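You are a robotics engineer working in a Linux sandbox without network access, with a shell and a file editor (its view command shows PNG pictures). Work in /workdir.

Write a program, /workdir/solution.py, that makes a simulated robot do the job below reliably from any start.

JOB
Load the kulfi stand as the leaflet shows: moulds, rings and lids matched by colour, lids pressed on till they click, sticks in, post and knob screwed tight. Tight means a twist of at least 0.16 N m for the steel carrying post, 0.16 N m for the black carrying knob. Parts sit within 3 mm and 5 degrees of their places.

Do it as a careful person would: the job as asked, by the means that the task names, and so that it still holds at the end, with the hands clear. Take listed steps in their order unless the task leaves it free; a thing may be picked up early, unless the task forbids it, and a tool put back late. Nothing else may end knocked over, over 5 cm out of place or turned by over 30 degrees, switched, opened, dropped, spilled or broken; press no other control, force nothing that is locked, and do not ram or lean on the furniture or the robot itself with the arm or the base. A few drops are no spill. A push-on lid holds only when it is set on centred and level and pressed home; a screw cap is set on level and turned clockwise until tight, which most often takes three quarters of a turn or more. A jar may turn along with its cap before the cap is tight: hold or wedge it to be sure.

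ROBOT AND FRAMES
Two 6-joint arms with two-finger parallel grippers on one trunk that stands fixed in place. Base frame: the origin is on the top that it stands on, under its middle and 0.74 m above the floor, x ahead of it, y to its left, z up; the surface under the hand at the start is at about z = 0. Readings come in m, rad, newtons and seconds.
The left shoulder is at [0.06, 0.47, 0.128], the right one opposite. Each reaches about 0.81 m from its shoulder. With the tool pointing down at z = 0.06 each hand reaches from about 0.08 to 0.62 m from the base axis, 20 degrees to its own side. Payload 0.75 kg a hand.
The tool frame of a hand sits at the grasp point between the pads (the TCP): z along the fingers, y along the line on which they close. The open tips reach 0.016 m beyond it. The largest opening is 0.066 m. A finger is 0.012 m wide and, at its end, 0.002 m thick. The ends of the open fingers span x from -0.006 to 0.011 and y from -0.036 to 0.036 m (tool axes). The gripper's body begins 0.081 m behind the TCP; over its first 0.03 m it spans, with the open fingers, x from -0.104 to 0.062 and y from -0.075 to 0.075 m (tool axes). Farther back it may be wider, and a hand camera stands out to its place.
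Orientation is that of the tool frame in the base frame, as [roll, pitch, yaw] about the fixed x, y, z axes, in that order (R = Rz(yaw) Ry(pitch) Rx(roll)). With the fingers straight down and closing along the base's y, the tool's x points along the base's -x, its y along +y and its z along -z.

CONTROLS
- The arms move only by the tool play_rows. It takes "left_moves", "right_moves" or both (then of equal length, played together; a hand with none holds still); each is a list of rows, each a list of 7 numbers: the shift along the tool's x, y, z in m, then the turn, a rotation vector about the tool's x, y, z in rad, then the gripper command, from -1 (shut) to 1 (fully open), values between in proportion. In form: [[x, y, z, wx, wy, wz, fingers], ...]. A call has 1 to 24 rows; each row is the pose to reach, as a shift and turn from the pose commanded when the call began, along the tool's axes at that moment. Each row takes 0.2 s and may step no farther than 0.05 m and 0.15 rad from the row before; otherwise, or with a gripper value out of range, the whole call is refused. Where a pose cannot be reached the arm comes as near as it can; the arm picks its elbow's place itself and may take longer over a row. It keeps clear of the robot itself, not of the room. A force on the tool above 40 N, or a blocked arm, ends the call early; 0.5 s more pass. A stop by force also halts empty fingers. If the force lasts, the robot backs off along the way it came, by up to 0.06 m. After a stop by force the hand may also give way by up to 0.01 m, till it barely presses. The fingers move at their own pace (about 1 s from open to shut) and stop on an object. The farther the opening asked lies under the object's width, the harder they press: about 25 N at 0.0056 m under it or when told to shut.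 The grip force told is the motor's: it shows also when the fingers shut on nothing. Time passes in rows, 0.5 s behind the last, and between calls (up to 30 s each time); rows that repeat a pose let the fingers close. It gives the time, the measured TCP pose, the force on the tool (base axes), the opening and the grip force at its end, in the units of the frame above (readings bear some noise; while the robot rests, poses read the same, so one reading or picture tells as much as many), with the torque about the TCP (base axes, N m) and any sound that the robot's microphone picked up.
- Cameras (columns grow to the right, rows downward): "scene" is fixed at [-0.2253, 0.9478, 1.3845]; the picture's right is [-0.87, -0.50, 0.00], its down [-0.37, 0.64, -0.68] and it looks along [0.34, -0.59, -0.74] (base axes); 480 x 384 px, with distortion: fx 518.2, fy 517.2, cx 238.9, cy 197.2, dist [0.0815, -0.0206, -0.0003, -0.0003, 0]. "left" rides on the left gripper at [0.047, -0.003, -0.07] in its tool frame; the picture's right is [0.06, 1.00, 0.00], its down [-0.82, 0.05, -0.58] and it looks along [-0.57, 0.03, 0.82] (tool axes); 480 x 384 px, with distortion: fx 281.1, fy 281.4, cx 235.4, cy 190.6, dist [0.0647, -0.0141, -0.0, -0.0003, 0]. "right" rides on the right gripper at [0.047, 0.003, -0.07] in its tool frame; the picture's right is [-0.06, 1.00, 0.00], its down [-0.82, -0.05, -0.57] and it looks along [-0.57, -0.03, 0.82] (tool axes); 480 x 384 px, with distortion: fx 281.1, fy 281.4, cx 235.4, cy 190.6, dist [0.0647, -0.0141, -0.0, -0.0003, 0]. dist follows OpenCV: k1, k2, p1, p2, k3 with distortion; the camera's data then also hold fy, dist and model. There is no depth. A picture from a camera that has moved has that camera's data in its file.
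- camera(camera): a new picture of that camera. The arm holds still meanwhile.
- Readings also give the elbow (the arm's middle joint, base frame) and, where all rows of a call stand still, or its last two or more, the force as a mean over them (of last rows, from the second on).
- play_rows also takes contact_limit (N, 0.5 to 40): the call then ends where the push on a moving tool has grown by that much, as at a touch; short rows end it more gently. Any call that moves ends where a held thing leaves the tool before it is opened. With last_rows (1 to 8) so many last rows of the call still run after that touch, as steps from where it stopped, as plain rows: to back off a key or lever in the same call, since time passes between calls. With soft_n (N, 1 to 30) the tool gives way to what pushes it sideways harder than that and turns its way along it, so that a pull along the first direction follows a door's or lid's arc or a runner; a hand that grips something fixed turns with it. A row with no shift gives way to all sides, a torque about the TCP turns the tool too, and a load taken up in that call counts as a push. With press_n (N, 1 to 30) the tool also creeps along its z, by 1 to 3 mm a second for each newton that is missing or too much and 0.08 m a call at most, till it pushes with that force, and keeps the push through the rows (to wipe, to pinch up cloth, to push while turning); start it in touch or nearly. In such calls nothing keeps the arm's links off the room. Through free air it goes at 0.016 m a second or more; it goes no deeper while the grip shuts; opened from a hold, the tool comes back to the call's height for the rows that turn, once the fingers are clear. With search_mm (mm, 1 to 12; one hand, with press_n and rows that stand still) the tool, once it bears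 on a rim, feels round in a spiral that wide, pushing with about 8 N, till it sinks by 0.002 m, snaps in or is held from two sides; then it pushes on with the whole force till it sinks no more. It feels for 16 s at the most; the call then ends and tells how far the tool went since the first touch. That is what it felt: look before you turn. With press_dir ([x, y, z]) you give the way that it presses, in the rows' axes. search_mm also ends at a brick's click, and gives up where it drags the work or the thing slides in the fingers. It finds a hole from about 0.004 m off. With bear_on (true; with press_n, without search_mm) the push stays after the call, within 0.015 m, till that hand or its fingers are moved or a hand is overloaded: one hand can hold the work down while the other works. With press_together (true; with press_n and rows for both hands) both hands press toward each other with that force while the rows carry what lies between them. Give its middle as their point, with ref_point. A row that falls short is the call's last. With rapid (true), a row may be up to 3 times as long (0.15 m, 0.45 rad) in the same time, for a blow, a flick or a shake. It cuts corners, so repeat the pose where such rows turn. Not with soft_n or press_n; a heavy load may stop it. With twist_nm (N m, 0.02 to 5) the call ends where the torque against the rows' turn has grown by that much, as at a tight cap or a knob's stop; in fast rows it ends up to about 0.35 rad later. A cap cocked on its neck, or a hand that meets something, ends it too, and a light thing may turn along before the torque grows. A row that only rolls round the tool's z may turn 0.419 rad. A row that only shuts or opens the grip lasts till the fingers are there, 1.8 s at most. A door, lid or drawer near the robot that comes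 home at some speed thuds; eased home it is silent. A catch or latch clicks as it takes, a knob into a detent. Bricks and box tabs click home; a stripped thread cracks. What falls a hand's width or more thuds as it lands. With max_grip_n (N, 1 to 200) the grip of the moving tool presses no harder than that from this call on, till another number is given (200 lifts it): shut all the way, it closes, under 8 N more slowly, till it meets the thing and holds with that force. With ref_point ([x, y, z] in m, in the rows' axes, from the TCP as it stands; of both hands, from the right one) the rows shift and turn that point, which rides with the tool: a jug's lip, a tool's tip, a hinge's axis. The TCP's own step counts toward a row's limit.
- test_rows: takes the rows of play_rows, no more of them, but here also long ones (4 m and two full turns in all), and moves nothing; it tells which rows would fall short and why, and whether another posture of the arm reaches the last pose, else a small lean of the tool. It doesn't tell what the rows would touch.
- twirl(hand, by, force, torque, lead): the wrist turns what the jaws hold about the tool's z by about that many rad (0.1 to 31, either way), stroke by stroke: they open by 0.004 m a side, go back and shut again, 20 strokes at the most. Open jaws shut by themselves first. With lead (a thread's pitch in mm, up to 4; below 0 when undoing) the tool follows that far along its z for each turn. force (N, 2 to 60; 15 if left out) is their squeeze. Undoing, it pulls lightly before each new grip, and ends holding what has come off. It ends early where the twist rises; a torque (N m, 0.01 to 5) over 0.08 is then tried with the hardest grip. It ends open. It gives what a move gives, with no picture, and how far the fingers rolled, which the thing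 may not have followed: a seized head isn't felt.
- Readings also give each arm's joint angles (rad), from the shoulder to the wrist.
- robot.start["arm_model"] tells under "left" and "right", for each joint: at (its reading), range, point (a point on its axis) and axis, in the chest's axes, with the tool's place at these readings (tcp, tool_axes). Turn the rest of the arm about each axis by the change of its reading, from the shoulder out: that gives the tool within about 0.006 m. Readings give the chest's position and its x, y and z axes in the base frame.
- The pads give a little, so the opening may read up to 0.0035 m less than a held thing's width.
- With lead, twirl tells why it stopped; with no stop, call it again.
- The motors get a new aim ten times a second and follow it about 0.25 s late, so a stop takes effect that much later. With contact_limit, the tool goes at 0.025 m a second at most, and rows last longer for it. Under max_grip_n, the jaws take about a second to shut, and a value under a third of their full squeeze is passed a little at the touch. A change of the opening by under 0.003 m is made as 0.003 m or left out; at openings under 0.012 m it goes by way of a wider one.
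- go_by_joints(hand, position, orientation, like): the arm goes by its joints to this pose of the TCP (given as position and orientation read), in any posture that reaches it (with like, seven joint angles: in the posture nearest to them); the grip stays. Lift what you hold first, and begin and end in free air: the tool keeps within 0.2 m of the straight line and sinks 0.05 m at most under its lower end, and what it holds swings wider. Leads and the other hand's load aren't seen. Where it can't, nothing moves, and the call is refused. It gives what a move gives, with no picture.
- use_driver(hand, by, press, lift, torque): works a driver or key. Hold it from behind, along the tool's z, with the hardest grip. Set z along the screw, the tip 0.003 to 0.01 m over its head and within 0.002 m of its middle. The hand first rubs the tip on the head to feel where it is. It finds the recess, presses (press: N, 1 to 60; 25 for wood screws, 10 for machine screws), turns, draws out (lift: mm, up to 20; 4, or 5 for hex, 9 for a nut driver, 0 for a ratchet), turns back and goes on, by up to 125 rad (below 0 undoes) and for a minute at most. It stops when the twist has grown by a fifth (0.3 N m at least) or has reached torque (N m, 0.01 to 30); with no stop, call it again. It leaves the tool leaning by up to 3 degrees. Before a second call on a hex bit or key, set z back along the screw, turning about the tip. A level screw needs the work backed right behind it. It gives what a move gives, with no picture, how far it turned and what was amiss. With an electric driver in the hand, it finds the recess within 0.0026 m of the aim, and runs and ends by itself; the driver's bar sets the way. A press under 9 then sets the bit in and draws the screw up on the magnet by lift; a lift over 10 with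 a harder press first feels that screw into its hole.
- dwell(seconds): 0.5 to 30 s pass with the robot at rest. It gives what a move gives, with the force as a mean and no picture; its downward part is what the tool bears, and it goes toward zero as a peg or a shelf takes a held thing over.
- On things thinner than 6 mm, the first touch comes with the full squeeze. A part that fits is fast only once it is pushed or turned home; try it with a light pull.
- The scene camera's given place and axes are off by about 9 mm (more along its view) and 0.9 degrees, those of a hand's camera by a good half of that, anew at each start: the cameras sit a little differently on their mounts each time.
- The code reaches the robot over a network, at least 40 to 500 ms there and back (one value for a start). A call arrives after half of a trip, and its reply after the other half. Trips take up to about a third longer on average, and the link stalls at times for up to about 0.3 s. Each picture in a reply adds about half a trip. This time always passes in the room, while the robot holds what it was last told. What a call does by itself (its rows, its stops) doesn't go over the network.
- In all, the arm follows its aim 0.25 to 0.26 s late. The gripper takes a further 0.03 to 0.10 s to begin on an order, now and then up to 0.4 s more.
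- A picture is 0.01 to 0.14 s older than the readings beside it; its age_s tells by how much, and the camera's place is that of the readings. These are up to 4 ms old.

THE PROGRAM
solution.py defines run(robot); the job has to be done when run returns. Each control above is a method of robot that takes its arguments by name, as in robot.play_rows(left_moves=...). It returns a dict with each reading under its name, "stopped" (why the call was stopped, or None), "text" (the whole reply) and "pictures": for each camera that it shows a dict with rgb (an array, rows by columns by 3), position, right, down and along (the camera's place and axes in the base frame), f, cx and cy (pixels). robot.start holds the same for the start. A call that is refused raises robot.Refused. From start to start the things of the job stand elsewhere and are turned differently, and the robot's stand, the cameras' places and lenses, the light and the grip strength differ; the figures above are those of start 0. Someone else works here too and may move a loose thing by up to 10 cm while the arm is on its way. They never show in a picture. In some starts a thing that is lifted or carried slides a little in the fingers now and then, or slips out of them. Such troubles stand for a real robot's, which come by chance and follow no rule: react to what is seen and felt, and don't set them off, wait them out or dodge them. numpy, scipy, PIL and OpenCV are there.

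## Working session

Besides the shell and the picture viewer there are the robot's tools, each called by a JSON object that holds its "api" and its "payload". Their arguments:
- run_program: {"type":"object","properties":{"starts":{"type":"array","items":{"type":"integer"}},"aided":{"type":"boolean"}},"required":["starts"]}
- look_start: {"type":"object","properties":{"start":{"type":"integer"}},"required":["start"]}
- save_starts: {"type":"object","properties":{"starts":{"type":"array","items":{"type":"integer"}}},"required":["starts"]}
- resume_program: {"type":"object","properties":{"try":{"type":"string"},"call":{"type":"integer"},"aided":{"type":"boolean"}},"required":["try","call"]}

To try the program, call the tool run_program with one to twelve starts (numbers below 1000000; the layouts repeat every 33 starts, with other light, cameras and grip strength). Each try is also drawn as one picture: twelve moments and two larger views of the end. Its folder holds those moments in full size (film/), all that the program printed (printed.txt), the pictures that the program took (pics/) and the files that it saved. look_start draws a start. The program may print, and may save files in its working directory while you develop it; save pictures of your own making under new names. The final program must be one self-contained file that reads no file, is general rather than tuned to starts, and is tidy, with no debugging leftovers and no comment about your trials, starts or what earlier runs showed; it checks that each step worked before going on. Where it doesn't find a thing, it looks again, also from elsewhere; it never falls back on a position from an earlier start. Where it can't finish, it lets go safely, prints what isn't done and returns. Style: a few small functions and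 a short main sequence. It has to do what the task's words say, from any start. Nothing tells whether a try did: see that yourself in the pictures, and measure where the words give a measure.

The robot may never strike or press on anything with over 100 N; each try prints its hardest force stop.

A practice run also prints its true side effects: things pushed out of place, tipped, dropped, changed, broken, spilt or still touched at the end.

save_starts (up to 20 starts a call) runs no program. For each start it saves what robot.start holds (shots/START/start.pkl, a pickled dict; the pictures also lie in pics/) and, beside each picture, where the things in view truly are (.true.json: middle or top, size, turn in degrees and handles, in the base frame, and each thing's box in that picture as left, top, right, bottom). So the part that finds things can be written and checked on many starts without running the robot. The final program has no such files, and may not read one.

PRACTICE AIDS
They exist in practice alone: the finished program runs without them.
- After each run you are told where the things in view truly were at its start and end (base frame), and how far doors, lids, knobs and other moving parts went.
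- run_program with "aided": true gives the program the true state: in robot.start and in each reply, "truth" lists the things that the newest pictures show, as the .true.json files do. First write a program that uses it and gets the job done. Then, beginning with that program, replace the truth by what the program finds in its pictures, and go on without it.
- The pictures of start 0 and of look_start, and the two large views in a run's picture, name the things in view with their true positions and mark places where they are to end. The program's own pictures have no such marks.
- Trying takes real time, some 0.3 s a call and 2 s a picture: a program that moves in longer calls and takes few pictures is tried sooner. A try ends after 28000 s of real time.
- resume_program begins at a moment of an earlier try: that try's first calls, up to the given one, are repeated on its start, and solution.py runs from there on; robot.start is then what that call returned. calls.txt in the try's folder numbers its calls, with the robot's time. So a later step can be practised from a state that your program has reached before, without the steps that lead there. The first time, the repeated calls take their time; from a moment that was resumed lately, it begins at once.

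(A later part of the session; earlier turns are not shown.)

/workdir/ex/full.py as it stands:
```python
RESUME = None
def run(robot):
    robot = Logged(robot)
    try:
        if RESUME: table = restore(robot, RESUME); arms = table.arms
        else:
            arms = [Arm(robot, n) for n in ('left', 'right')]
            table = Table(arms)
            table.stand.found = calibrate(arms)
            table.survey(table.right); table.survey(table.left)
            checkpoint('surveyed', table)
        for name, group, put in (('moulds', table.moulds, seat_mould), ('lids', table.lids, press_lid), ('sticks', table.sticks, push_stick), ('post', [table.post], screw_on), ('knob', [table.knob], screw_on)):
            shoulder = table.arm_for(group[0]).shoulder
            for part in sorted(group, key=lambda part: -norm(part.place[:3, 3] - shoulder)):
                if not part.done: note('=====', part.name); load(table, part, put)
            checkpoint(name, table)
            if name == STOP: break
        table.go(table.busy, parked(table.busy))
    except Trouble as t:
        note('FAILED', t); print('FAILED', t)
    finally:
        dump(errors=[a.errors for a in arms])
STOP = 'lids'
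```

```bash
cd /workdir; grep -v -e calib -e 'survey' runs/021_start18/notes.txt | tr -s ' ' | cut -c1-160 | sed -n '1,32p;95,400p'
```

```text
 84 ===== red mould
 86 measure red mould 165 0.96 [ 0.1 -0.3 6.2 -0. -0. -0. ] [0.3701 0.2467 0.0062]
 86 plan red mould cost 0.0 lean 0.2 turn -0.0
 88 measure red mould 123 0.75 [-0.2 0.5 0.7 -0. -0. -0. ] [0.3698 0.2472 0.0069]
 92 at [-0.5344 0.6175 -0.5178]
 93 grip 0.0411 32.7
 94 leave 0.0 -0.0
 96 in hand red mould 66 0.55 [ 1. -0.6 -0.3 0.4 -2.6 -0. ] w 0.0411
 96 stand 61 0.59 [ 0.3 -0.7 -0. -0. 0. 4.3] [ 0.4086 0.0789 -0. ]
 99 in hand red mould 78 0.66 [-0.2 0. 0.1 -2.7 3.7 0. ] w 0.0411
 103 over [-0.8284 -0.1667 -0. ] [ 0.0017 -0.0009 0.0494]
 105 in [-1.4469 0.4305 -0.1434] [ 2.1 -1.5 1.6]
 109 stand 71 0.68 [ 0. 0.1 -0. 0. 0. 0.1] [ 0.4086 0.0789 -0. ]
 109 measure red mould 72 0.44 [ 1.1 0. -1.4 -15.2 19.9 0. ] [0.4218 0.0126 0.0071]
 109 ===== yellow mould
 111 measure yellow mould 119 0.94 [ 0.9 3. 0.3 0. -0. -0. ] [0.1999 0.37 0.0003]
 111 plan yellow mould cost 1.35 lean 0.5 turn 2.4
 114 measure yellow mould 71 0.49 [-1.2 2.1 -2. 0. 0. -0. ] [ 0.1987 0.3721 -0.0017]
 119 at [-0.6942 0.1488 0.8826]
 120 grip 0.0407 32.2
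 121 leave 0.18 -0.6
 124 in hand yellow mould 59 0.58 [ 1.2 -0.5 2.7 -12.9 -7. -0. ] w 0.0407
 124 stand 73 0.39 [ 0.9 -0. 0. -0. 0. -5.8] [0.4088 0.078 0. ]
 127 in hand yellow mould 68 0.66 [ 0.3 0.1 -0.2 2.3 4.4 -0. ] w 0.0407
 129 over [-0.2222 -0.138 -0. ] [ 0.0013 -0.0007 0.0493]
 131 in [-1.9758 -0.157 1.6926] [-0.6 0.3 1.4]
 135 stand 93 0.6 [-0.7 0.1 0.1 0. -0. 1.7] [0.4087 0.0787 0.0001]
 135 measure yellow mould 88 0.6 [ 0.5 0.2 -0. -8. -5.3 -0. ] [0.4732 0.0567 0.0086]
 135 ===== purple mould
 137 measure purple mould 115 0.91 [-0.1 -0.9 6.3 0. -0. 0. ] [0.4449 0.3271 0.0063]
 137 plan purple mould cost 0.0 lean 0.2 turn -0.0
 139 measure purple mould 84 0.51 [-0.2 0.1 -0. 0. 0. -0. ] [0.4447 0.3271 0.0063]
 239 leave 0.0 -0.0
 241 in hand orange mould 58 0.51 [ 0.5 -0.5 0.6 -9.5 2.3 0. ] w 0.0407
 241 stand 119 0.3 [-1. -0.4 0. -0. 0. 4.8] [0.4093 0.0794 0. ]
 244 in hand orange mould 73 0.63 [ 0. -0.1 0. 2.4 -3. -0. ] w 0.0407
 250 over [ 0.8868 1.5933 -0. ] [-0. -0.0028 0.048 ]
 252 in [-2.2289 1.9796 1.2805] [-3.7 2.8 -0.3]
 256 stand 159 0.42 [ 0.2 -0.1 0.2 0.1 0. -2.1] [0.4093 0.0792 0.0002]
 256 measure orange mould 76 0.46 [ -0.7 -0.1 1.2 -42.8 32.2 -0. ] [0.3407 0.1028 0.01 ]
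 256 ===== blue mould
 258 measure blue mould 103 0.6 [ 0.6 -4.6 -1.7 0. 0. 0. ] [ 0.1366 0.2424 -0.0017]
 258 plan blue mould cost 0.2436 lean 0.2 turn -0.0
 260 measure blue mould 95 0.58 [ 0.2 -0.8 -0.4 -0. -0. 0. ] [ 0.1368 0.2416 -0.0021]
 262 at [-0.1508 0.596 -0.588 ]
 263 grip 0.0411 32.8
 264 leave 0.2632 -0.0
 266 in hand blue mould 59 0.51 [ 0.8 -0.3 2.7 26.2 -4.6 0. ] w 0.0411
 266 stand 104 0.25 [ 1. 0.1 -0. -0.2 0.1 -1.7] [ 0.4096 0.0783 -0. ]
 269 in hand blue mould 89 0.78 [-0.9 -0.1 0.7 -9.7 9.5 0. ] w 0.0411
 272 over [-0.0751 -0.2081 -0. ] [ 0.001 -0.0006 0.0464]
 274 in [-0.4125 1.4974 0.3926] [-0.2 -0.4 0.9]
 278 stand 138 0.35 [-0.5 0.4 -0.4 -0.2 -0. 3.5] [ 0.4099 0.0789 -0.0004]
 278 measure blue mould 85 0.52 [ -1.8 -0.5 1.8 -20.5 39.5 -0. ] [0.3928 0.1498 0.01 ]
 278 CHECKPOINT moulds
 278 ===== green lid
 281 measure green lid 55 0.98 [-2.1 2.2 -0.4 -0. -0. 0. ] [ 0.2149 -0.0138 -0.0004]
 281 plan green lid cost 1.3298 lean 0.85 turn -0.3
 283 measure green lid 56 1.0 [-0. 1.2 1.5 -0. 0. 0. ] [ 0.2149 -0.0125 0.0011]
 285 at [0.3942 0.0909 1.0669]
 286 grip 0.047 32.4
 287 leave 0.3171 0.3
 289 in hand green lid 21 0.54 [ 0.9 0.8 -0.4 20.9 14.3 -0. ] w 0.047
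 289 stand 56 0.7 [-0.7 -1. 0.1 -0.1 0.1 -2.1] [0.4088 0.0793 0.0001]
 289 measure green mould 79 0.88 [-1.9 1.4 -1.1 -0. 0. -0. ] [0.4604 0.1268 0.0074]
 292 in hand green lid 19 0.49 [ 1.8 -0.6 -2.1 -1.7 78.3 0. ] w 0.047
 298 over [-0.314 -2.9489 -0. ] [ 0. 0.0026 -0.0027]
 299 in [-0.4891 -0.2095 -1.3989] [ 7.6 10.2 0.5]
 300 press 0 0.0003 [4.9 7.2 3.2]
 301 press 1 0.0004 [3.4 5. 5.9]
 302 press 2 0.0006 [2.2 4.3 7.8]
 303 press 3 0.0004 [-4.4 -2.6 7.6]
 304 ! play_rows None {'heard': 'snap'}
 304 press 4 0.0011 [ 4. 8.2 12.6]
 308 stand 83 0.5 [-0.1 -0.2 0.2 -0. -0. -5.8] [0.4086 0.0794 0.0002]
 308 measure green lid 41 0.73 [-1.3 1.8 -1. 1.4 3.9 -0. ] [0.4611 0.1262 0.0944]
 308 ===== blue lid
 310 measure blue lid 52 0.93 [-2.6 1. -0.9 0. -0. -0. ] [ 0.3464 -0.357 -0.0009]
 310 plan blue lid cost 1.2029 lean 0.75 turn 0.6
 312 measure blue lid 56 1.0 [ 0.2 1.1 0.9 -0. 0. 0. ] [ 0.3466 -0.3559 -0.0001]
 314 at [ 0.2238 0.3834 -1.1531]
 315 grip 0.0477 33.2
 316 leave 0.1793 -0.3
 319 in hand blue lid 26 0.67 [-2.2 0.5 1.9 1.3 7. -0. ] w 0.0477
 319 stand 82 0.51 [-1.2 -0.9 0.2 0.3 -0.2 -8.8] [0.4075 0.0804 0.0002]
 319 measure blue mould 73 0.84 [-0.5 0.7 -0.3 -0. 0. 0. ] [0.3951 0.1478 0.0083]
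 322 in hand blue lid 23 0.59 [-0.3 -0.1 0.1 -2.4 3.5 0. ] w 0.0477
 324 over [ 0.2436 0.4965 -0. ] [-0.0001 -0.0003 0.0175]
 325 in [0.5958 2.1709 9.873 ] [-3.7 -7.4 0.6]
 326 press 0 0.0001 [-1.3 -3.9 6. ]
 327 press 1 0.0024 [2.6 1.6 9.2]
 328 press 2 0.0051 [-1. -4.1 9.3]
 329 press 3 0.0055 [ 0.7 0. 12.1]
 330 press 4 0.006 [-2.1 -7. 14.9]
 331 press 5 0.0065 [ 2.5 2.3 19.4]
 332 press 6 0.0096 [ 3.6 5.6 21.8]
 333 press 7 0.0192 [ 3.5 3.8 20.3]
 336 TROUBLE blue lid: it did not click
 338 measure blue lid 0 0.0 [0. 0. 0. 0. 0. 0.] [ 0.3466 -0.3559 -0.0001]
 374 ! play_rows stopped in row 4 (right hand): the force on the tool passed its limit at 49 N (the readings are from after the stop) (hand on the robot's body)
 374 TROUBLE blue lid: the right hand met something or lost its load
 410 ! play_rows stopped in row 4 (right hand): the force on the tool passed its limit at 60 N (the readings are from after the stop) (hand on the robot's body)
 410 TROUBLE blue lid: the right hand met something or lost its load
 446 ! play_rows stopped in row 4 (right hand): the force on the tool passed its limit at 52 N (the readings are from after the stop) (hand on the robot's body)
 446 TROUBLE blue lid: the right hand met something or lost its load
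 482 ! play_rows stopped in row 4 (right hand): the force on the tool passed its limit at 48 N (the readings are from after the stop) (hand on the robot's body)
 482 TROUBLE blue lid: the right hand met something or lost its load
 518 ! play_rows stopped in row 4 (right hand): the force on the tool passed its limit at 58 N (the readings are from after the stop) (hand on the robot's body)
 518 TROUBLE blue lid: the right hand met something or lost its load
 518 FAILED giving up on the blue lid
```

```bash
cd /workdir; ls; wc -l src/*.py ex/full.py; cat build.sh
```

```text
build.sh
chain.py
col.py
det.py
e2.py
errfit.py
errmod.py
ex
fing.py
fr.py
fr2.py
fr3.py
geo.py
kp.py
lay.py
lib.py
mont.py
ov.py
pics
replay.py
runs
sf.py
shots
show.py
shp.py
solution.py
src
standfit.py
start0
tab.py
v
   73 src/a_head.py
  230 src/b_arm.py
  186 src/c_vis.py
  151 src/d_stand.py
   40 src/dev.py
  117 src/e_parts.py
  114 src/f_plan.py
   95 src/g_work.py
  159 src/h_carry.py
  178 src/i_put.py
   23 ex/full.py
 1366 total
#!/bin/bash
# usage: build.sh main.py
cd /workdir; cat src/[a-w]_*.py src/dev.py $1 > solution.py; cat src/[a-w]_*.py src/dev.py > lib.py; python3 -c "import solution"
```

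```bash
cd /workdir; cat src/a_head.py src/b_arm.py
```

```text
"""Load the kulfi stand: moulds, lids, sticks, post and knob.

Both arms first calibrate their joints and hand cameras on the stand's six rings. Every part is then found by
fitting its outline in the hand pictures, measured again in the fingers, put in its place and checked there.
"""
import itertools

import cv2
import numpy as np
from scipy.optimize import least_squares
from scipy.spatial.transform import Rotation

UP = np.array([0.0, 0.0, 1.0])
COLOURS = ("red", "yellow", "green", "blue", "orange", "purple")  # anticlockwise round the stand


class Trouble(Exception):
    """A step did not work."""


# ---------------------------------------------------------------- poses (4 x 4 matrices)

def pose(position=(0, 0, 0), turn=(0, 0, 0)):
    T = np.eye(4)
    T[:3, :3] = cv2.Rodrigues(np.asarray(turn, float))[0]
    T[:3, 3] = position
    return T


def twist(x):
    return pose(x[:3], x[3:6])


def untwist(T):
    return np.r_[T[:3, 3], Rotation.from_matrix(T[:3, :3]).as_rotvec()]


def inv(T):
    return np.linalg.inv(T)


def apply(T, points):
    return np.asarray(points) @ T[:3, :3].T + T[:3, 3]


def shifted(T, by):
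    return pose(by) @ T


def norm(v):
    return np.linalg.norm(v, axis=-1)


def unit(v):
    return v / np.maximum(norm(v), 1e-12)[..., None]


def heading(angle):
    return np.stack([np.cos(angle), np.sin(angle), np.zeros_like(angle)], axis=-1)


def wrap(angle):
    return (angle + np.pi) % (2 * np.pi) - np.pi


def tool_pose(position, yaw, lean=0.0, roll=0.0):
    """Fingers down, the camera looking toward yaw, the fingers leaning that way by lean."""
    return pose(position, (0, 0, yaw)) @ pose(turn=(0, -lean, 0)) @ pose(turn=(roll, 0, 0)) @ np.diag([-1.0, 1, -1, 1])


def lean_of(T):
    return float(np.arccos(np.clip(T[2, 2], -1, 1)))


# ---------------------------------------------------------------- the arms

JOINTS = [0, 1, 3, 4, 5, 6]
FRICTION = np.array([[4.7, 0, 5, 4, 3, 7], [0, 26, 12, 0, 18, 0]]) * 1e-3  # rad a joint trails its aim; more per m of lever
SAG = np.array([0, 36, 25, 30, 20, 0]) * 1e-3  # rad it hangs below its aim, per m of lever
JERK = np.array([0, 0, 0.4, 0, 0.6, 0])  # the share of its friction that a joint makes up by itself in a small step
STIFFNESS = np.array([63.0, 200.0, 230.0, 15.0, 82.0, 8.0])  # N m per rad
WIDEST = 0.066
REACH = 0.597  # shoulder to wrist, with the elbow still a little bent


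def paces(rows):
    """Shares of a way that takes about that many rows, starting and ending gently."""
    steps = np.ones(1) if rows < 0.4 else np.r_[0.5, np.ones(int(rows)), 0.5]
    return np.cumsum(steps) / steps.sum()


class Arm:
    """One arm. Poses are true ones: the readings corrected by the calibration."""

    def __init__(self, robot, name):
        self.robot, self.name, self.reading = robot, name, robot.start
        model = robot.start["arm_model"][name]
        chest = np.array(robot.start["chest position"])
        self.rest = np.array(model["at"])[JOINTS]
        self.limits = np.array(model["range"])[JOINTS]
        self.points = np.array(model["point"])[JOINTS] + chest
        self.axes = unit(np.array(model["axis"])[JOINTS])
        self.rest_tool = pose(model["tcp"] + chest, Rotation.from_matrix(np.transpose(model["tool_axes"])).as_rotvec())
        self.shoulder = self.points[1]
        self.hand_length = norm(self.rest_tool[:3, 3] - self.points[4])
        self.side = np.sign(self.shoulder[1])
        self.mount = inv(self.read_tool()) @ camera_pose(robot.start["pictures"][name])
        self.errors = np.zeros(12)  # six joint offsets, then the camera's shift and turn on its mount
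        self.aim = self.joints() - self.slack(self.joints())[0]
        self.opening = WIDEST
        self.balance = None
        self.load, self.held = None, None  # the part in the fingers and its pose in the tool frame
        self.sounds = ""

    def forward(self, q):
        """The tool's pose and the Jacobian."""
        T, points, axes = np.eye(4), [], []
        for point, axis, angle in zip(self.points, self.axes, q - self.rest):
            points.append(apply(T, point))
            axes.append(T[:3, :3] @ axis)
            step = pose(turn=axis * angle)
            step[:3, 3] = point - step[:3, :3] @ point
            T = T @ step
        T = T @ self.rest_tool
        return T, np.vstack([np.cross(axes, T[:3, 3] - np.array(points)).T, np.transpose(axes)])

    def stretch(self, T):
        return norm(T[:3, 3] - self.hand_length * T[:3, 2] - self.shoulder)

    def roomy(self, T):
        """Whether hand and wrist keep their distance from the arm's own foot."""
        wrist = T[:3, 3] - self.hand_length * T[:3, 2] - self.shoulder
        askew = norm(untwist(inv(tool_pose(T[:3, 3], self.bearing(T[:3, 3]))) @ T)[3:])
        needed = 0.138 + min(0.25 * askew, 0.085 if T[2, 3] < 0.08 else 0.035)
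        return norm(wrist[:2]) > 0.09 and norm(wrist) > 0.17 and norm(T[:2, 3] - self.shoulder[:2]) > needed

    def slack(self, q):
        """How far each joint sags from its aim in that posture, and how far it sticks either way."""
        lever = self.forward(q)[1][2]
        return -SAG * lever, FRICTION[0] + FRICTION[1] * np.abs(lever)

    def bearing(self, position):
        return np.arctan2(position[1] - self.shoulder[1], position[0] - self.shoulder[0])

    def solve(self, T, near=None):
        """The joint readings at which the tool is truly at T, or None. A straight wrist gives a little in angle."""
        if self.stretch(T) > REACH + 0.006:
            return None
        waist = self.bearing(T[:3, 3] - self.hand_length * T[:3, 2])
        q = np.array([self.axes[0, 2] * waist, 0.1, 1.2, 0, 0.8, 0] if near is None else near)
        weight, calm = np.array([1, 1, 1, 0.1, 0.1, 0.1]), np.array([0, 0, 0, 1e-5, 0, 0])
        for _ in range(60):
            now, J = self.forward(q + self.errors[:6])
            miss, J = np.r_[T[:3, 3] - now[:3, 3], untwist(T @ inv(now))[3:]], J * weight[:, None]
            step = np.linalg.solve(J.T @ J + np.diag(calm + 1e-5), J.T @ (miss * weight) - calm * q)
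            q = q + step / max(1.0, np.abs(step).max() / 0.3)
            if np.abs(step).max() < 1e-4:
                break
        inside = (q > self.limits[:, 0] + 0.04).all() and (q < self.limits[:, 1] - 0.04).all()
        return q if inside and norm(miss[:3]) < 3e-4 and norm(miss[3:]) < 0.06 else None

    def value(self, key):
        return np.array(self.reading[f"{self.name}_{key}"])

    def joints(self):
        return self.value("joint angles")[JOINTS]

    def read_tool(self):
        return pose(self.value("position"), Rotation.from_euler("xyz", self.value("orientation")).as_rotvec())

    def tool(self, q=None):
        """The tool's pose now, or at joints near the present ones."""
        now = self.joints()
        return self.forward((now if q is None else q) + self.errors[:6])[0] @ inv(self.forward(now)[0]) @ self.read_tool()

    def play(self, aims, touching=False, **options):
        """Sends joint aims as rows; tells why the arm was stopped, if it was. In free air, learns where its aim lies."""
        for first in range(0, len(aims), 24):
            back, batch, expected = inv(self.forward(self.aim)[0]), aims[first:first + 24], self.joints()
            rows = [[*untwist(back @ self.forward(q)[0]).tolist(), 2 * self.opening / WIDEST - 1] for q in batch]
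            self.reading = self.robot.play_rows(**{self.name + "_moves": rows}, **options)
            self.sounds += self.reading.get("heard", "")
            if self.reading["stopped"]:
                self.aim = self.joints()
                return self.reading["stopped"]
            for aim in batch:
                sag, stick = self.slack(aim)
                expected = np.clip(expected, aim + sag - stick, aim + sag + stick)
            self.aim = batch[-1] + (0 if touching else 0.6 * (self.joints() - expected))
        return None

    def line(self, B, step, start=None):
        """Joint readings, a row apart, on the straight way to B; None if out of reach."""
        q = self.joints() if start is None else start
        A, path = self.forward(q + self.errors[:6])[0], []
        way = untwist(inv(A) @ B)
        for share in paces(max(norm(way[:3]) / step, norm(way[3:]) / 0.09)):
            q = self.solve(A @ twist(share * way), q)
            if q is None:
                return None
            path.append(q)
        return path

    def swing(self, goal, start=None):
        """Joint readings, a row apart, on the straight way in joint space."""
        start = self.joints() if start is None else start
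        fine = [self.forward(q)[0] for q in np.linspace(start, goal, 9)]
        moves = np.array([untwist(inv(a) @ b) for a, b in zip(fine, fine[1:])])
        rows = max(8 * norm(moves[:, :3]).max() / 0.036, 8 * norm(moves[:, 3:]).max() / 0.11, np.abs(goal - start).max() / 0.15)
        return [start + share * (goal - start) for share in paces(rows)]

    def follow(self, path, **options):
        """Goes along a path, each joint's aim leading it by its friction."""
        if path is None:
            raise Trouble(f"the {self.name} arm cannot reach")
        aims, last = [], self.joints()
        lead = self.aim - last + self.slack(last)[0]
        for q in path:
            going, (sag, stick) = np.abs(q - last) > 0.0015, self.slack(q)
            lead = np.where(going, np.sign(q - last) * stick, lead)
            aims.append(q + lead - sag)
            last = np.where(going, q, last)
        return self.play(aims, **options)

    def move(self, T, step=0.025, **options):
        if self.follow(self.line(T, step), **options):
            raise Trouble(f"the {self.name} hand met something or lost its load")

    def go(self, T):
        goal = self.solve(T)
        return self.follow(None if goal is None else self.swing(goal))

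    def sunk(self, T, point):
        """The joints as they are, but the shoulder turned till that point of the tool is as high as T puts it."""
        q = self.joints()
        for _ in range(3):
            now = apply(self.tool(q), point)
            q[1] += (apply(T, point)[2] - now[2]) / (apply(self.tool(q + [0, 1e-3, 0, 0, 0, 0]), point) - now)[2] * 1e-3
        return q

    def settle(self, T, point, within, tries=6, ahead=False):
        """Corrects until that point of the tool lies where T puts it; or, ahead, will do so once the shoulder sinks."""
        for attempt in range(tries + 1):
            q = self.sunk(T, point) if ahead else self.joints()
            miss = apply(T, point) - apply(self.tool(q), point)
            if norm(miss * [1, 1, 0.6]) < within * (1 + 0.1 * attempt) or attempt == tries:
                return miss
            change = self.correction(q, T, point, ahead)
            sag, stick = self.slack(self.joints())
            self.play([np.where(change != 0, self.joints() + change + np.sign(change) * stick * (1 - JERK) - sag, self.aim)])

    def correction(self, q, T, point, ahead):
        """A small step from q toward T that moves as few joints as it can."""
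        now, J = self.tool(q), self.forward(q + self.errors[:6])[1]
        J[:3] += np.cross(J[3:].T, apply(now, point) - now[:3, 3]).T
        weight = np.array([1, 1, 0 if ahead else 0.6, 0.04, 0.04, 0.02])
        miss = np.r_[apply(T, point) - apply(now, point), untwist(T @ inv(now))[3:]] * weight
        J, best = J * weight[:, None], (np.inf, None)
        for used in itertools.product((False, True), repeat=6):
            part = J * used
            change = np.linalg.solve(part.T @ part + 2e-4 * np.eye(6), part.T @ miss)
            cost = norm(miss - J @ change) ** 2 + 0.002 ** 2 * (part ** 2).sum()
            if any(used) and not (ahead and used[1]) and cost < best[0]:
                best = cost, change
        return best[1]

    def over(self, T, gap):
        """The pose from which the shoulder alone sinks the tool by gap to T."""
        q = self.solve(T, self.joints())
        if q is None:
            raise Trouble(f"the {self.name} arm cannot reach")
        q[1] += gap / self.forward(q)[1][2, 1]
        return self.forward(q + self.errors[:6])[0]

    def sink(self, T, point, step=0.003, **options):
        """Lowers that point to the height T gives it by the shoulder alone, which moves it straight down."""
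        start, goal = self.joints(), self.sunk(T, point)
        rows = norm(self.tool(goal)[:3, 3] - self.tool()[:3, 3]) / step
        return self.follow([start + share * (goal - start) for share in paces(rows)], touching=True, **options)

    def press(self, force, rows=5):
        """Changes the downward push at the pads by that much, bending the aim as the load will bend the joints."""
        bend = self.forward(self.joints() + self.errors[:6])[1][2] * -force / STIFFNESS
        shares = np.r_[np.arange(1, rows + 1) / rows, 1]
        return self.play([self.aim + share * bend for share in shares], touching=True)

    def ease(self):
        """Takes away whatever push the arm still exerts."""
        return self.play(np.linspace(self.aim, self.joints() - self.slack(self.joints())[0], 4)[1:], touching=True)

    def twist_felt(self):
        """The torque against a clockwise turn of the tool, joint friction included."""
        torques = [self.robot.dwell(seconds=0.5)[self.name + "_torque"] for _ in range(2)] + [self.value("torque")]
        return -float(np.mean(torques, axis=0) @ self.read_tool()[:3, 2])

    def set_fingers(self, opening, **options):
        self.opening = float(np.clip(opening, 0, WIDEST))
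        self.play([self.aim], touching=True, **options)
        return float(self.value("width"))

    def look(self):
        return View(self.robot.camera(camera=self.name)["pictures"][self.name], self)
```

```bash
cd /workdir; cat src/c_vis.py src/d_stand.py
```

```text
# ---------------------------------------------------------------- pictures and outlines

TABLE_COLOUR = np.array([160.0, 126.0, 114.0])
PAINTS = {  # hue from, to; saturation from, to; brightness from, to; after white balance on the table
    "red": (-14, 10, 0.52, 1, 35, 999),
    "orange": (12, 30, 0.70, 1, 75, 999),
    "yellow": (33, 58, 0.60, 1, 50, 999),
    "green": (80, 155, 0.36, 1, 25, 999),
    "blue": (198, 238, 0.40, 1, 30, 999),
    "purple": (255, 305, 0.32, 1, 28, 999),
    "kulfi": (29, 52, 0.30, 0.60, 70, 999),
    "white": (-50, 310, 0, 0.20, 115, 999),
    "black": (-50, 310, 0, 0.40, 0, 58),
    "grey": (-50, 310, 0, 0.17, 0, 120),
    "steel": (-50, 310, 0, 0.21, 62, 999),
    "dull": (-50, 310, 0, 0.23, 30, 999),
    "wood": (18, 36, 0.45, 0.75, 55, 190),
    "table": (-2, 22, 0.20, 0.40, 85, 215),
}
FINGER_OUTLINE = np.array([(10, -1.2, 15), (-3, -1.2, 15), (-25, -1, -60), (-25, 100, -60), (3, 100, 15), (3, 32, 15)]) * 1e-3


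def camera_pose(picture):
    axes = np.transpose([picture["right"], picture["down"], picture["along"]])
    return pose(picture["position"], Rotation.from_matrix(axes).as_rotvec())


def sample(image, pixels, outside=0):
    pixels = np.asarray(pixels, np.float32)
    return cv2.remap(image, pixels[..., 0], pixels[..., 1], cv2.INTER_LINEAR, borderValue=outside)


class View:
    """A hand camera's picture, with the camera's true pose."""

    def __init__(self, picture, arm):
        self.arm, self.lens, self.q = arm, picture, arm.joints()
        self.given = inv(arm.forward(self.q)[0]) @ camera_pose(picture)
        self.width = float(arm.value("width"))
        self.update()
        self.rgb = cv2.GaussianBlur(picture["rgb"].astype(np.float32), (0, 0), 0.7)
        self.rgb *= self.white_balance()
        self.hsv = cv2.cvtColor(self.rgb, cv2.COLOR_RGB2HSV)
        self.hsv[..., 0] = (self.hsv[..., 0] + 50) % 360 - 50
        self.masks = {}
        self.clear = self.beside_fingers()

    def update(self):
        """Takes the poses of tool and camera from the arm's calibration as it stands now."""
        T, self.jacobian = self.arm.forward(self.q + self.arm.errors[:6])
        self.tool = T @ self.given @ inv(self.arm.mount)
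        self.camera = T @ self.given @ twist(self.arm.errors[6:])

    def white_balance(self):
        """Channel gains that give the table its usual colour; kept from earlier where little table shows."""
        pixels = self.rgb[::4, ::4].reshape(-1, 3) + 1
        tint, usual = np.log(pixels[:, ::2] / pixels[:, 1:2]), np.log(TABLE_COLOUR[::2] / TABLE_COLOUR[1])
        centre = usual if self.arm.balance is None else usual - np.log(self.arm.balance[::2] / self.arm.balance[1])
        for spread in (0.14, 0.1, 0.07, 0.05) if self.arm.balance is None else (0.05,):
            table = (norm(tint - centre) < spread) & (pixels[:, 1] > 60)
            centre = np.median(tint[table], axis=0) if table.any() else centre
        if table.mean() > 0.15:
            self.arm.balance = (TABLE_COLOUR / np.median(pixels[table], axis=0)).astype(np.float32)
        return 1.0 if self.arm.balance is None else self.arm.balance

    def beside_fingers(self):
        """1 where the picture is not taken up by the fingers."""
        clear = np.ones(self.rgb.shape[:2], np.float32)
        for side in (-1, 1):
            corners = self.project(apply(self.tool, (FINGER_OUTLINE + [0, self.width / 2, 0]) * [1, side, 1]))
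            cv2.fillPoly(clear, [np.round(corners).astype(np.int32)], 0)
        return clear

    def mask(self, *paints):
        for paint in paints:
            if paint not in self.masks:
                low, high = np.reshape(PAINTS[paint], (3, 2)).T
                self.masks[paint] = ((self.hsv >= low) & (self.hsv <= high)).all(axis=2).astype(np.float32)
        return np.maximum.reduce([self.masks[paint] for paint in paints]) * self.clear

    def project(self, points):
        local = (np.asarray(points) - self.camera[:3, 3]) @ self.camera[:3, :3]
        flat = local[..., :2] / np.maximum(local[..., 2:], 1e-3)
        r2, lens = np.minimum((flat ** 2).sum(-1, keepdims=True), 2.0), self.lens
        flat = flat * (1 + lens["dist"][0] * r2 + lens["dist"][1] * r2 ** 2)
        return flat * [lens["f"], lens["fy"]] + [lens["cx"], lens["cy"]]

    def edges(self, paints, pixels, normals, span):
        """Where the paints end (with none, the sharpest edge) along each normal, to a fraction of a pixel; and which were found."""
        steps = np.arange(-span - 6, span + 6.1, 0.5)
        line = pixels[:, None] + normals[:, None] * steps[:, None]
        rgb, clear = sample(self.rgb, line), sample(self.clear, line) > 0.99

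        def at(values, offset):
            return values[:, 12 + offset:len(steps) - 12 + offset]

        before, slope, after = (norm(at(rgb, i + 1) - at(rgb, i - 1)) for i in (-1, 0, 1))
        score = slope * (slope >= before) * (slope >= after) * at(clear, -5) * at(clear, 5)
        score *= np.exp(-0.5 * (steps[12:-12] / span) ** 2)
        if paints:
            inside = sample(self.mask(*paints), line)
            score *= np.maximum.reduce([at(inside, -3), at(inside, -5), 0.7 * at(inside, -8), 0.5 * at(inside, -12)])
            score *= 1 - np.minimum(at(inside, 3), at(inside, 6))
        best = np.arange(len(score)), score.argmax(axis=1)
        a, b, c = before[best], slope[best], after[best]
        offset = steps[best[1] + 12] + 0.25 * (a - c) / np.minimum(a - 2 * b + c, -1e-6)
        found = score[best] > 2.5
        return pixels + normals * np.where(found, offset, 0)[:, None], found


class Cone:
    """A round piece of a thing, or a hole: radii r0 and r1 at heights z0 and z1. With paints None it only hides others."""

    def __init__(self, paints, z0, r0, z1, r1, hole=False, at=(0, 0, 0)):
        self.paints, self.z0, self.r0, self.z1, self.r1, self.hole, self.at = paints, z0, r0, z1, r1, hole, np.array(at)

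    def outline(self, eye):
        """Points of the outline as seen from eye, the direction it runs in, and the way out of the material."""
        eye, slope = eye - self.at, (self.r1 - self.r0) / (self.z1 - self.z0)
        out = heading(np.linspace(0, 2 * np.pi, 48, endpoint=False))
        level = self.r0 + slope * (eye[2] - self.z0)
        low = ((out @ eye > level) != self.hole) == (eye[2] > (self.z0 + self.z1) / 2)
        points = out * np.where(low, self.r0, self.r1)[:, None] + np.outer(np.where(low, self.z0, self.z1), UP)
        along = np.cross(UP, out)
        if not self.hole and norm(eye[:2]) > abs(level):
            share = np.linspace(0, 1, int((self.z1 - self.z0) / 0.003) + 2)[1:-1, None]
            for sign in (-1, 1):
                way = heading(np.arctan2(eye[1], eye[0]) + sign * np.arccos(level / norm(eye[:2])))
                a, b = way * self.r0 + UP * self.z0, way * self.r1 + UP * self.z1
                points, out = np.vstack([points, a + share * (b - a)]), np.vstack([out, 0 * share + way])
                along = np.vstack([along, 0 * share + unit(b - a)])
        return points + self.at, along, (slope * UP - out if self.hole else out - slope * UP)

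    def covers(self, eye, points):
        """Which of the lines of sight to the points pass through this piece; a painted one also counts behind them."""
        share = np.linspace(0, 1, 12)[:, None]
        far = (self.z0 + share * (self.z1 - self.z0) - eye[2]) / (points[:, 2] - eye[2] + 1e-9)
        across = (eye - self.at)[:2] + far[..., None] * (points - eye)[:, :2]
        return ((norm(across) < self.r0 + share * (self.r1 - self.r0) - 1e-4) & ((far < 1) | bool(self.paints))).any(axis=0)


def trace(view, shape, T, span):
    """Pairs the shape's outline with edges in the picture: model points, edge pixels, normals, share found."""
    eye, pieces, shown = apply(inv(T), view.camera[:3, 3]), [], 0
    for cone in (cone for cone in shape if cone.paints is not None):
        points, along, out = cone.outline(eye)
        bare = np.ones(len(points), bool)
        for other in shape:
            if other is not cone and other.paints in (None, cone.paints) and not (other.hole or cone.hole):
                bare &= ~other.covers(eye, points)
        if not bare.any():
            continue
        points, along, out = points[bare], along[bare], out[bare]
        pixels = view.project(apply(T, points))
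        normals = unit(view.project(apply(T, points + 1e-5 * along)) - pixels)[:, ::-1] * [1, -1]
        normals *= np.sign(((view.project(apply(T, points + 1e-5 * out)) - pixels) * normals).sum(1))[:, None]
        edge, found = view.edges(cone.paints, pixels, normals, span)
        shown += int((sample(view.clear, pixels[None]) > 0.99).sum())
        pieces.append((points[found], edge[found], normals[found]))
    return (*(np.concatenate(x) for x in zip(*pieces)), shown)


class Fit:
    """A shape's pose fitted to its outline in some views. play: how far each freedom may give, turning about pivot."""

    def __init__(self, views, shape, T, play, spans=(8, 5, 3, 2), pivot=0.0):
        play, x = np.maximum(play, 1e-7), np.zeros(6)
        before, after = T @ pose(pivot * UP), pose(-pivot * UP)

        def misses(x):
            S = before @ twist(x) @ after
            return np.concatenate([((view.project(apply(S, points)) - edge) * normals).sum(1)
                                   for view, (points, edge, normals, _) in zip(views, traces)])

        for span in spans:
            traces = [trace(view, shape, before @ twist(x) @ after, span) for view in views]
            for scale in (span / 2, span / 4, span / 5):
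                miss = misses(x)
                J = np.transpose([(misses(x + d) - miss) / 1e-6 for d in 1e-6 * np.eye(6)])
                weight = 1 / (1 + (miss / scale) ** 2)
                self.information = J.T @ (J * weight[:, None])
                x = x - np.linalg.solve(self.information + np.diag(play ** -2.0), J.T @ (miss * weight) + x / play ** 2)
        self.pose, self.change = before @ twist(x) @ after, x
        self.count = int((np.abs(misses(x)) < 0.4 * spans[-1]).sum())
        self.share = self.count / max(1, sum(t[3] for t in traces))

# ---------------------------------------------------------------- the stand and the calibration

RING_SPREAD, RING_TOP = 0.068, 0.047
RING_PLACES = dict(zip(COLOURS, RING_SPREAD * heading(np.arange(6) * np.pi / 3)))
RINGS = [Cone((colour,), RING_TOP - 0.0074, r0, RING_TOP, r1, hole, at) for colour, at in RING_PLACES.items()
         for r0, r1, hole in ((0.0248, 0.0248, False), (0.0177, 0.0183, True))]
ERROR_SIZES = np.r_[0.025, 0.01, 0.01, 0.06, 0.04, 0.07, [0.007] * 3, [0.01] * 3]
CELL = 0.003


def floor_grid(centre, half, height):
    """A level square of points, CELL apart, indexed by x and then y."""
    steps = np.arange(-half, half + 1e-9, CELL)
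    return np.stack(np.meshgrid(steps + centre[0], steps + centre[1], [height], indexing="ij"), axis=-1)[:, :, 0]


def band(inner, outer):
    """A kernel that averages over the ring between two radii."""
    steps = np.arange(-int(outer / CELL), int(outer / CELL) + 1) * CELL
    radius = np.hypot(*np.meshgrid(steps, steps))
    kernel = ((radius >= inner) & (radius <= outer)).astype(np.float32)
    return kernel / kernel.sum()


def spot_stand(view, near, half):
    """The stand's rough pose in one view, from the pattern of its coloured rings; or None."""
    grid = floor_grid(near, half + 0.1, RING_TOP - 0.003)
    pixels, rings = view.project(grid), []
    for colour in COLOURS:
        flat = sample(view.mask(colour), pixels)
        rings.append(cv2.filter2D(flat, -1, band(0.017, 0.026)) - 0.3 * cv2.filter2D(flat, -1, band(0, 0.012)))
    slack = [cv2.dilate(ring, np.ones((5, 5))) + 0.2 * ring for ring in rings]
    best = (0, None, None)
    for yaw in np.radians(np.arange(0, 360, 5)):
        cells = np.round(RING_SPREAD * heading(yaw + np.arange(6) * np.pi / 3)[:, :2] / CELL).astype(int)
        total = sum(np.roll(ring, -cell, axis=(0, 1)) for ring, cell in zip(slack, cells))[33:-33, 33:-33]
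        if total.max() > best[0]:
            middle = np.add(np.unravel_index(total.argmax(), total.shape), 33)
            best = total.max(), pose(grid[tuple(middle)] * [1, 1, 0], (0, 0, yaw)), middle + cells
    if best[0] < 2:
        return None
    model, seen = [], []
    for ring, (i, j), place in zip(rings, best[2], RING_PLACES.values()):
        patch = ring[i - 4:i + 5, j - 4:j + 5]
        if patch.max() > 0.4:
            model.append(place + grid[0, 0, 2] * UP)
            seen.append(pixels[i - 4:i + 5, j - 4:j + 5][np.unravel_index(patch.argmax(), patch.shape)])
    if len(seen) < 3:
        return None
    play = np.r_[0.03, 0.03, 0.015, 0.06, 0.06, 0.2] / 2
    x = least_squares(lambda x: np.r_[(view.project(apply(best[1] @ twist(x), model)) - seen).ravel(), x / play],
                      np.zeros(6), loss="soft_l1", f_scale=2, x_scale=play).x
    return best[1] @ twist(x)


def sight_stand(view, near, half):
    """The empty stand fitted in one view with all six freedoms, or None."""
    rough = spot_stand(view, near, half)
    if rough is not None:
        fit = Fit([view], RINGS, rough, np.r_[[0.03] * 3, [0.15] * 3], spans=(6, 5, 4, 3, 2))
        if fit.count > 170 and fit.share > 0.5:
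            return fit
    return None


def motion_of(T, point):
    """Turns a small shift of a point and turn about it, in base axes, into a twist of the frame T."""
    R, lever = T[:3, :3].T, np.cross(np.eye(3), T[:3, 3] - point).T
    return np.block([[R, R @ lever], [np.zeros((3, 3)), R]])


def adjust(arms, sightings):
    """Fits the arms' errors and the stand's place to the sightings; gives the stand's pose and each misfit."""
    noise = np.diag(np.r_[[0.0004] * 3, [0.001] * 3] ** 2)
    prior = np.r_[np.tile(ERROR_SIZES, len(arms)), 1, 1, 1] ** -2.0
    first = sightings[0][1].pose
    stand = pose(first[:3, 3] * [1, 1, 0], (0, 0, np.arctan2(first[1, 0], first[0, 0])))
    for round_ in range(12):
        H, misfits = np.diag(prior), []
        gradient = prior * np.r_[np.concatenate([arm.errors for arm in arms]), 0, 0, 0]
        for view, fit, seen in sightings:
            view.update()
            J, first_column = np.zeros((6, len(prior))), 12 * arms.index(view.arm)
            J[:, first_column:first_column + 6] = motion_of(stand, view.tool[:3, 3]) @ view.jacobian
            J[:, first_column + 6:first_column + 12] = motion_of(seen, np.zeros(3))
            J[[0, 1, 5], [-3, -2, -1]] = -1
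            weight = inv(0.25 * inv(fit.information) + noise)
            miss = untwist(inv(stand) @ view.camera @ seen)
            misfits.append(np.sqrt(miss @ weight @ miss))
            weight /= 1 + (misfits[-1] / 5) ** 2 * (round_ > 2)
            H, gradient = H + J.T @ weight @ J, gradient + J.T @ weight @ miss
        step = -np.linalg.solve(H, gradient)
        for arm, change in zip(arms, step[:-3].reshape(-1, 12)):
            arm.errors = arm.errors + change
        stand = stand @ pose((step[-3], step[-2], 0), (0, 0, step[-1]))
    return stand, np.array(misfits)


def eye_on(arm, point, distance, yaw, lean, roll=0.0, ray=(-0.24, 0, 0.97)):
    """The tool pose whose camera sees the point along that ray (tool axes), yaw counted from the shoulder."""
    T = tool_pose((0, 0, 0), arm.bearing(point) + yaw, lean, roll)
    return shifted(T, point - apply(T, arm.mount[:3, 3] + distance * np.array(ray)))


def park(arm):
    place = arm.shoulder * [1, 1, 0] + [0.3, 0.04 * arm.side, 0.27]
    arm.go(tool_pose(place, arm.bearing(place), 0.15))


def find_stand(arm):
    """Looks over the middle of the table until the stand shows."""
    for x, y in ((0.33, 0), (0.25, 0.08), (0.41, 0.08), (0.41, -0.08), (0.25, -0.08), (0.17, 0)):
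        arm.go(eye_on(arm, np.array([x, y, 0.0]), 0.42, 0, 0.3))
        view = arm.look()
        fit = sight_stand(view, (x, y), 0.2)
        if fit:
            return view, fit, inv(view.camera) @ fit.pose
    raise Trouble("the stand is nowhere to be seen")


def calibration_poses(arm, centre):
    """Views of the stand from wrist postures that differ as much as the reach allows."""
    for yaw, lean, roll in ((0, 0.75, 0), (0.6, 0.5, 0.3), (1.4, 0.3, 0.1), (0.7, 0.2, -0.35), (0, -0.25, 0),
                            (-0.7, 0.2, 0.35), (-1.4, 0.3, -0.1), (-0.6, 0.5, -0.3), (0, 0.3, 0)):
        for extra, distance in itertools.product(np.arange(0, 0.7, 0.07), (0.25, 0.29, 0.33, 0.38)):
            T = eye_on(arm, centre + RING_TOP * UP, distance, yaw, lean, roll)
            T = pose(centre) @ pose(turn=-extra * heading(arm.bearing(centre) + np.pi / 2)) @ pose(-centre) @ T
            if T[2, 3] > 0.185 and arm.stretch(T) < REACH - 0.005 and arm.solve(T) is not None:
                yield T
                break


def calibrate(arms):
    """Calibrates both arms on the stand and gives the stand's pose."""
    sightings = []
    park(arms[1])
    for arm in arms:
        sightings.append(find_stand(arm))
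        stand, misfit = adjust(arms, sightings)
        for T in calibration_poses(arm, stand[:3, 3]):
            arm.go(T)
            view = arm.look()
            fit = sight_stand(view, stand[:2, 3], 0.07)
            if fit:
                sightings.append((view, fit, inv(view.camera) @ fit.pose))
                stand, misfit = adjust(arms, sightings)
            note("calib", arm.name, fit and (fit.count, round(fit.share, 2)), stand[:2, 3], misfit.round(1))
        park(arm)
    return stand
```

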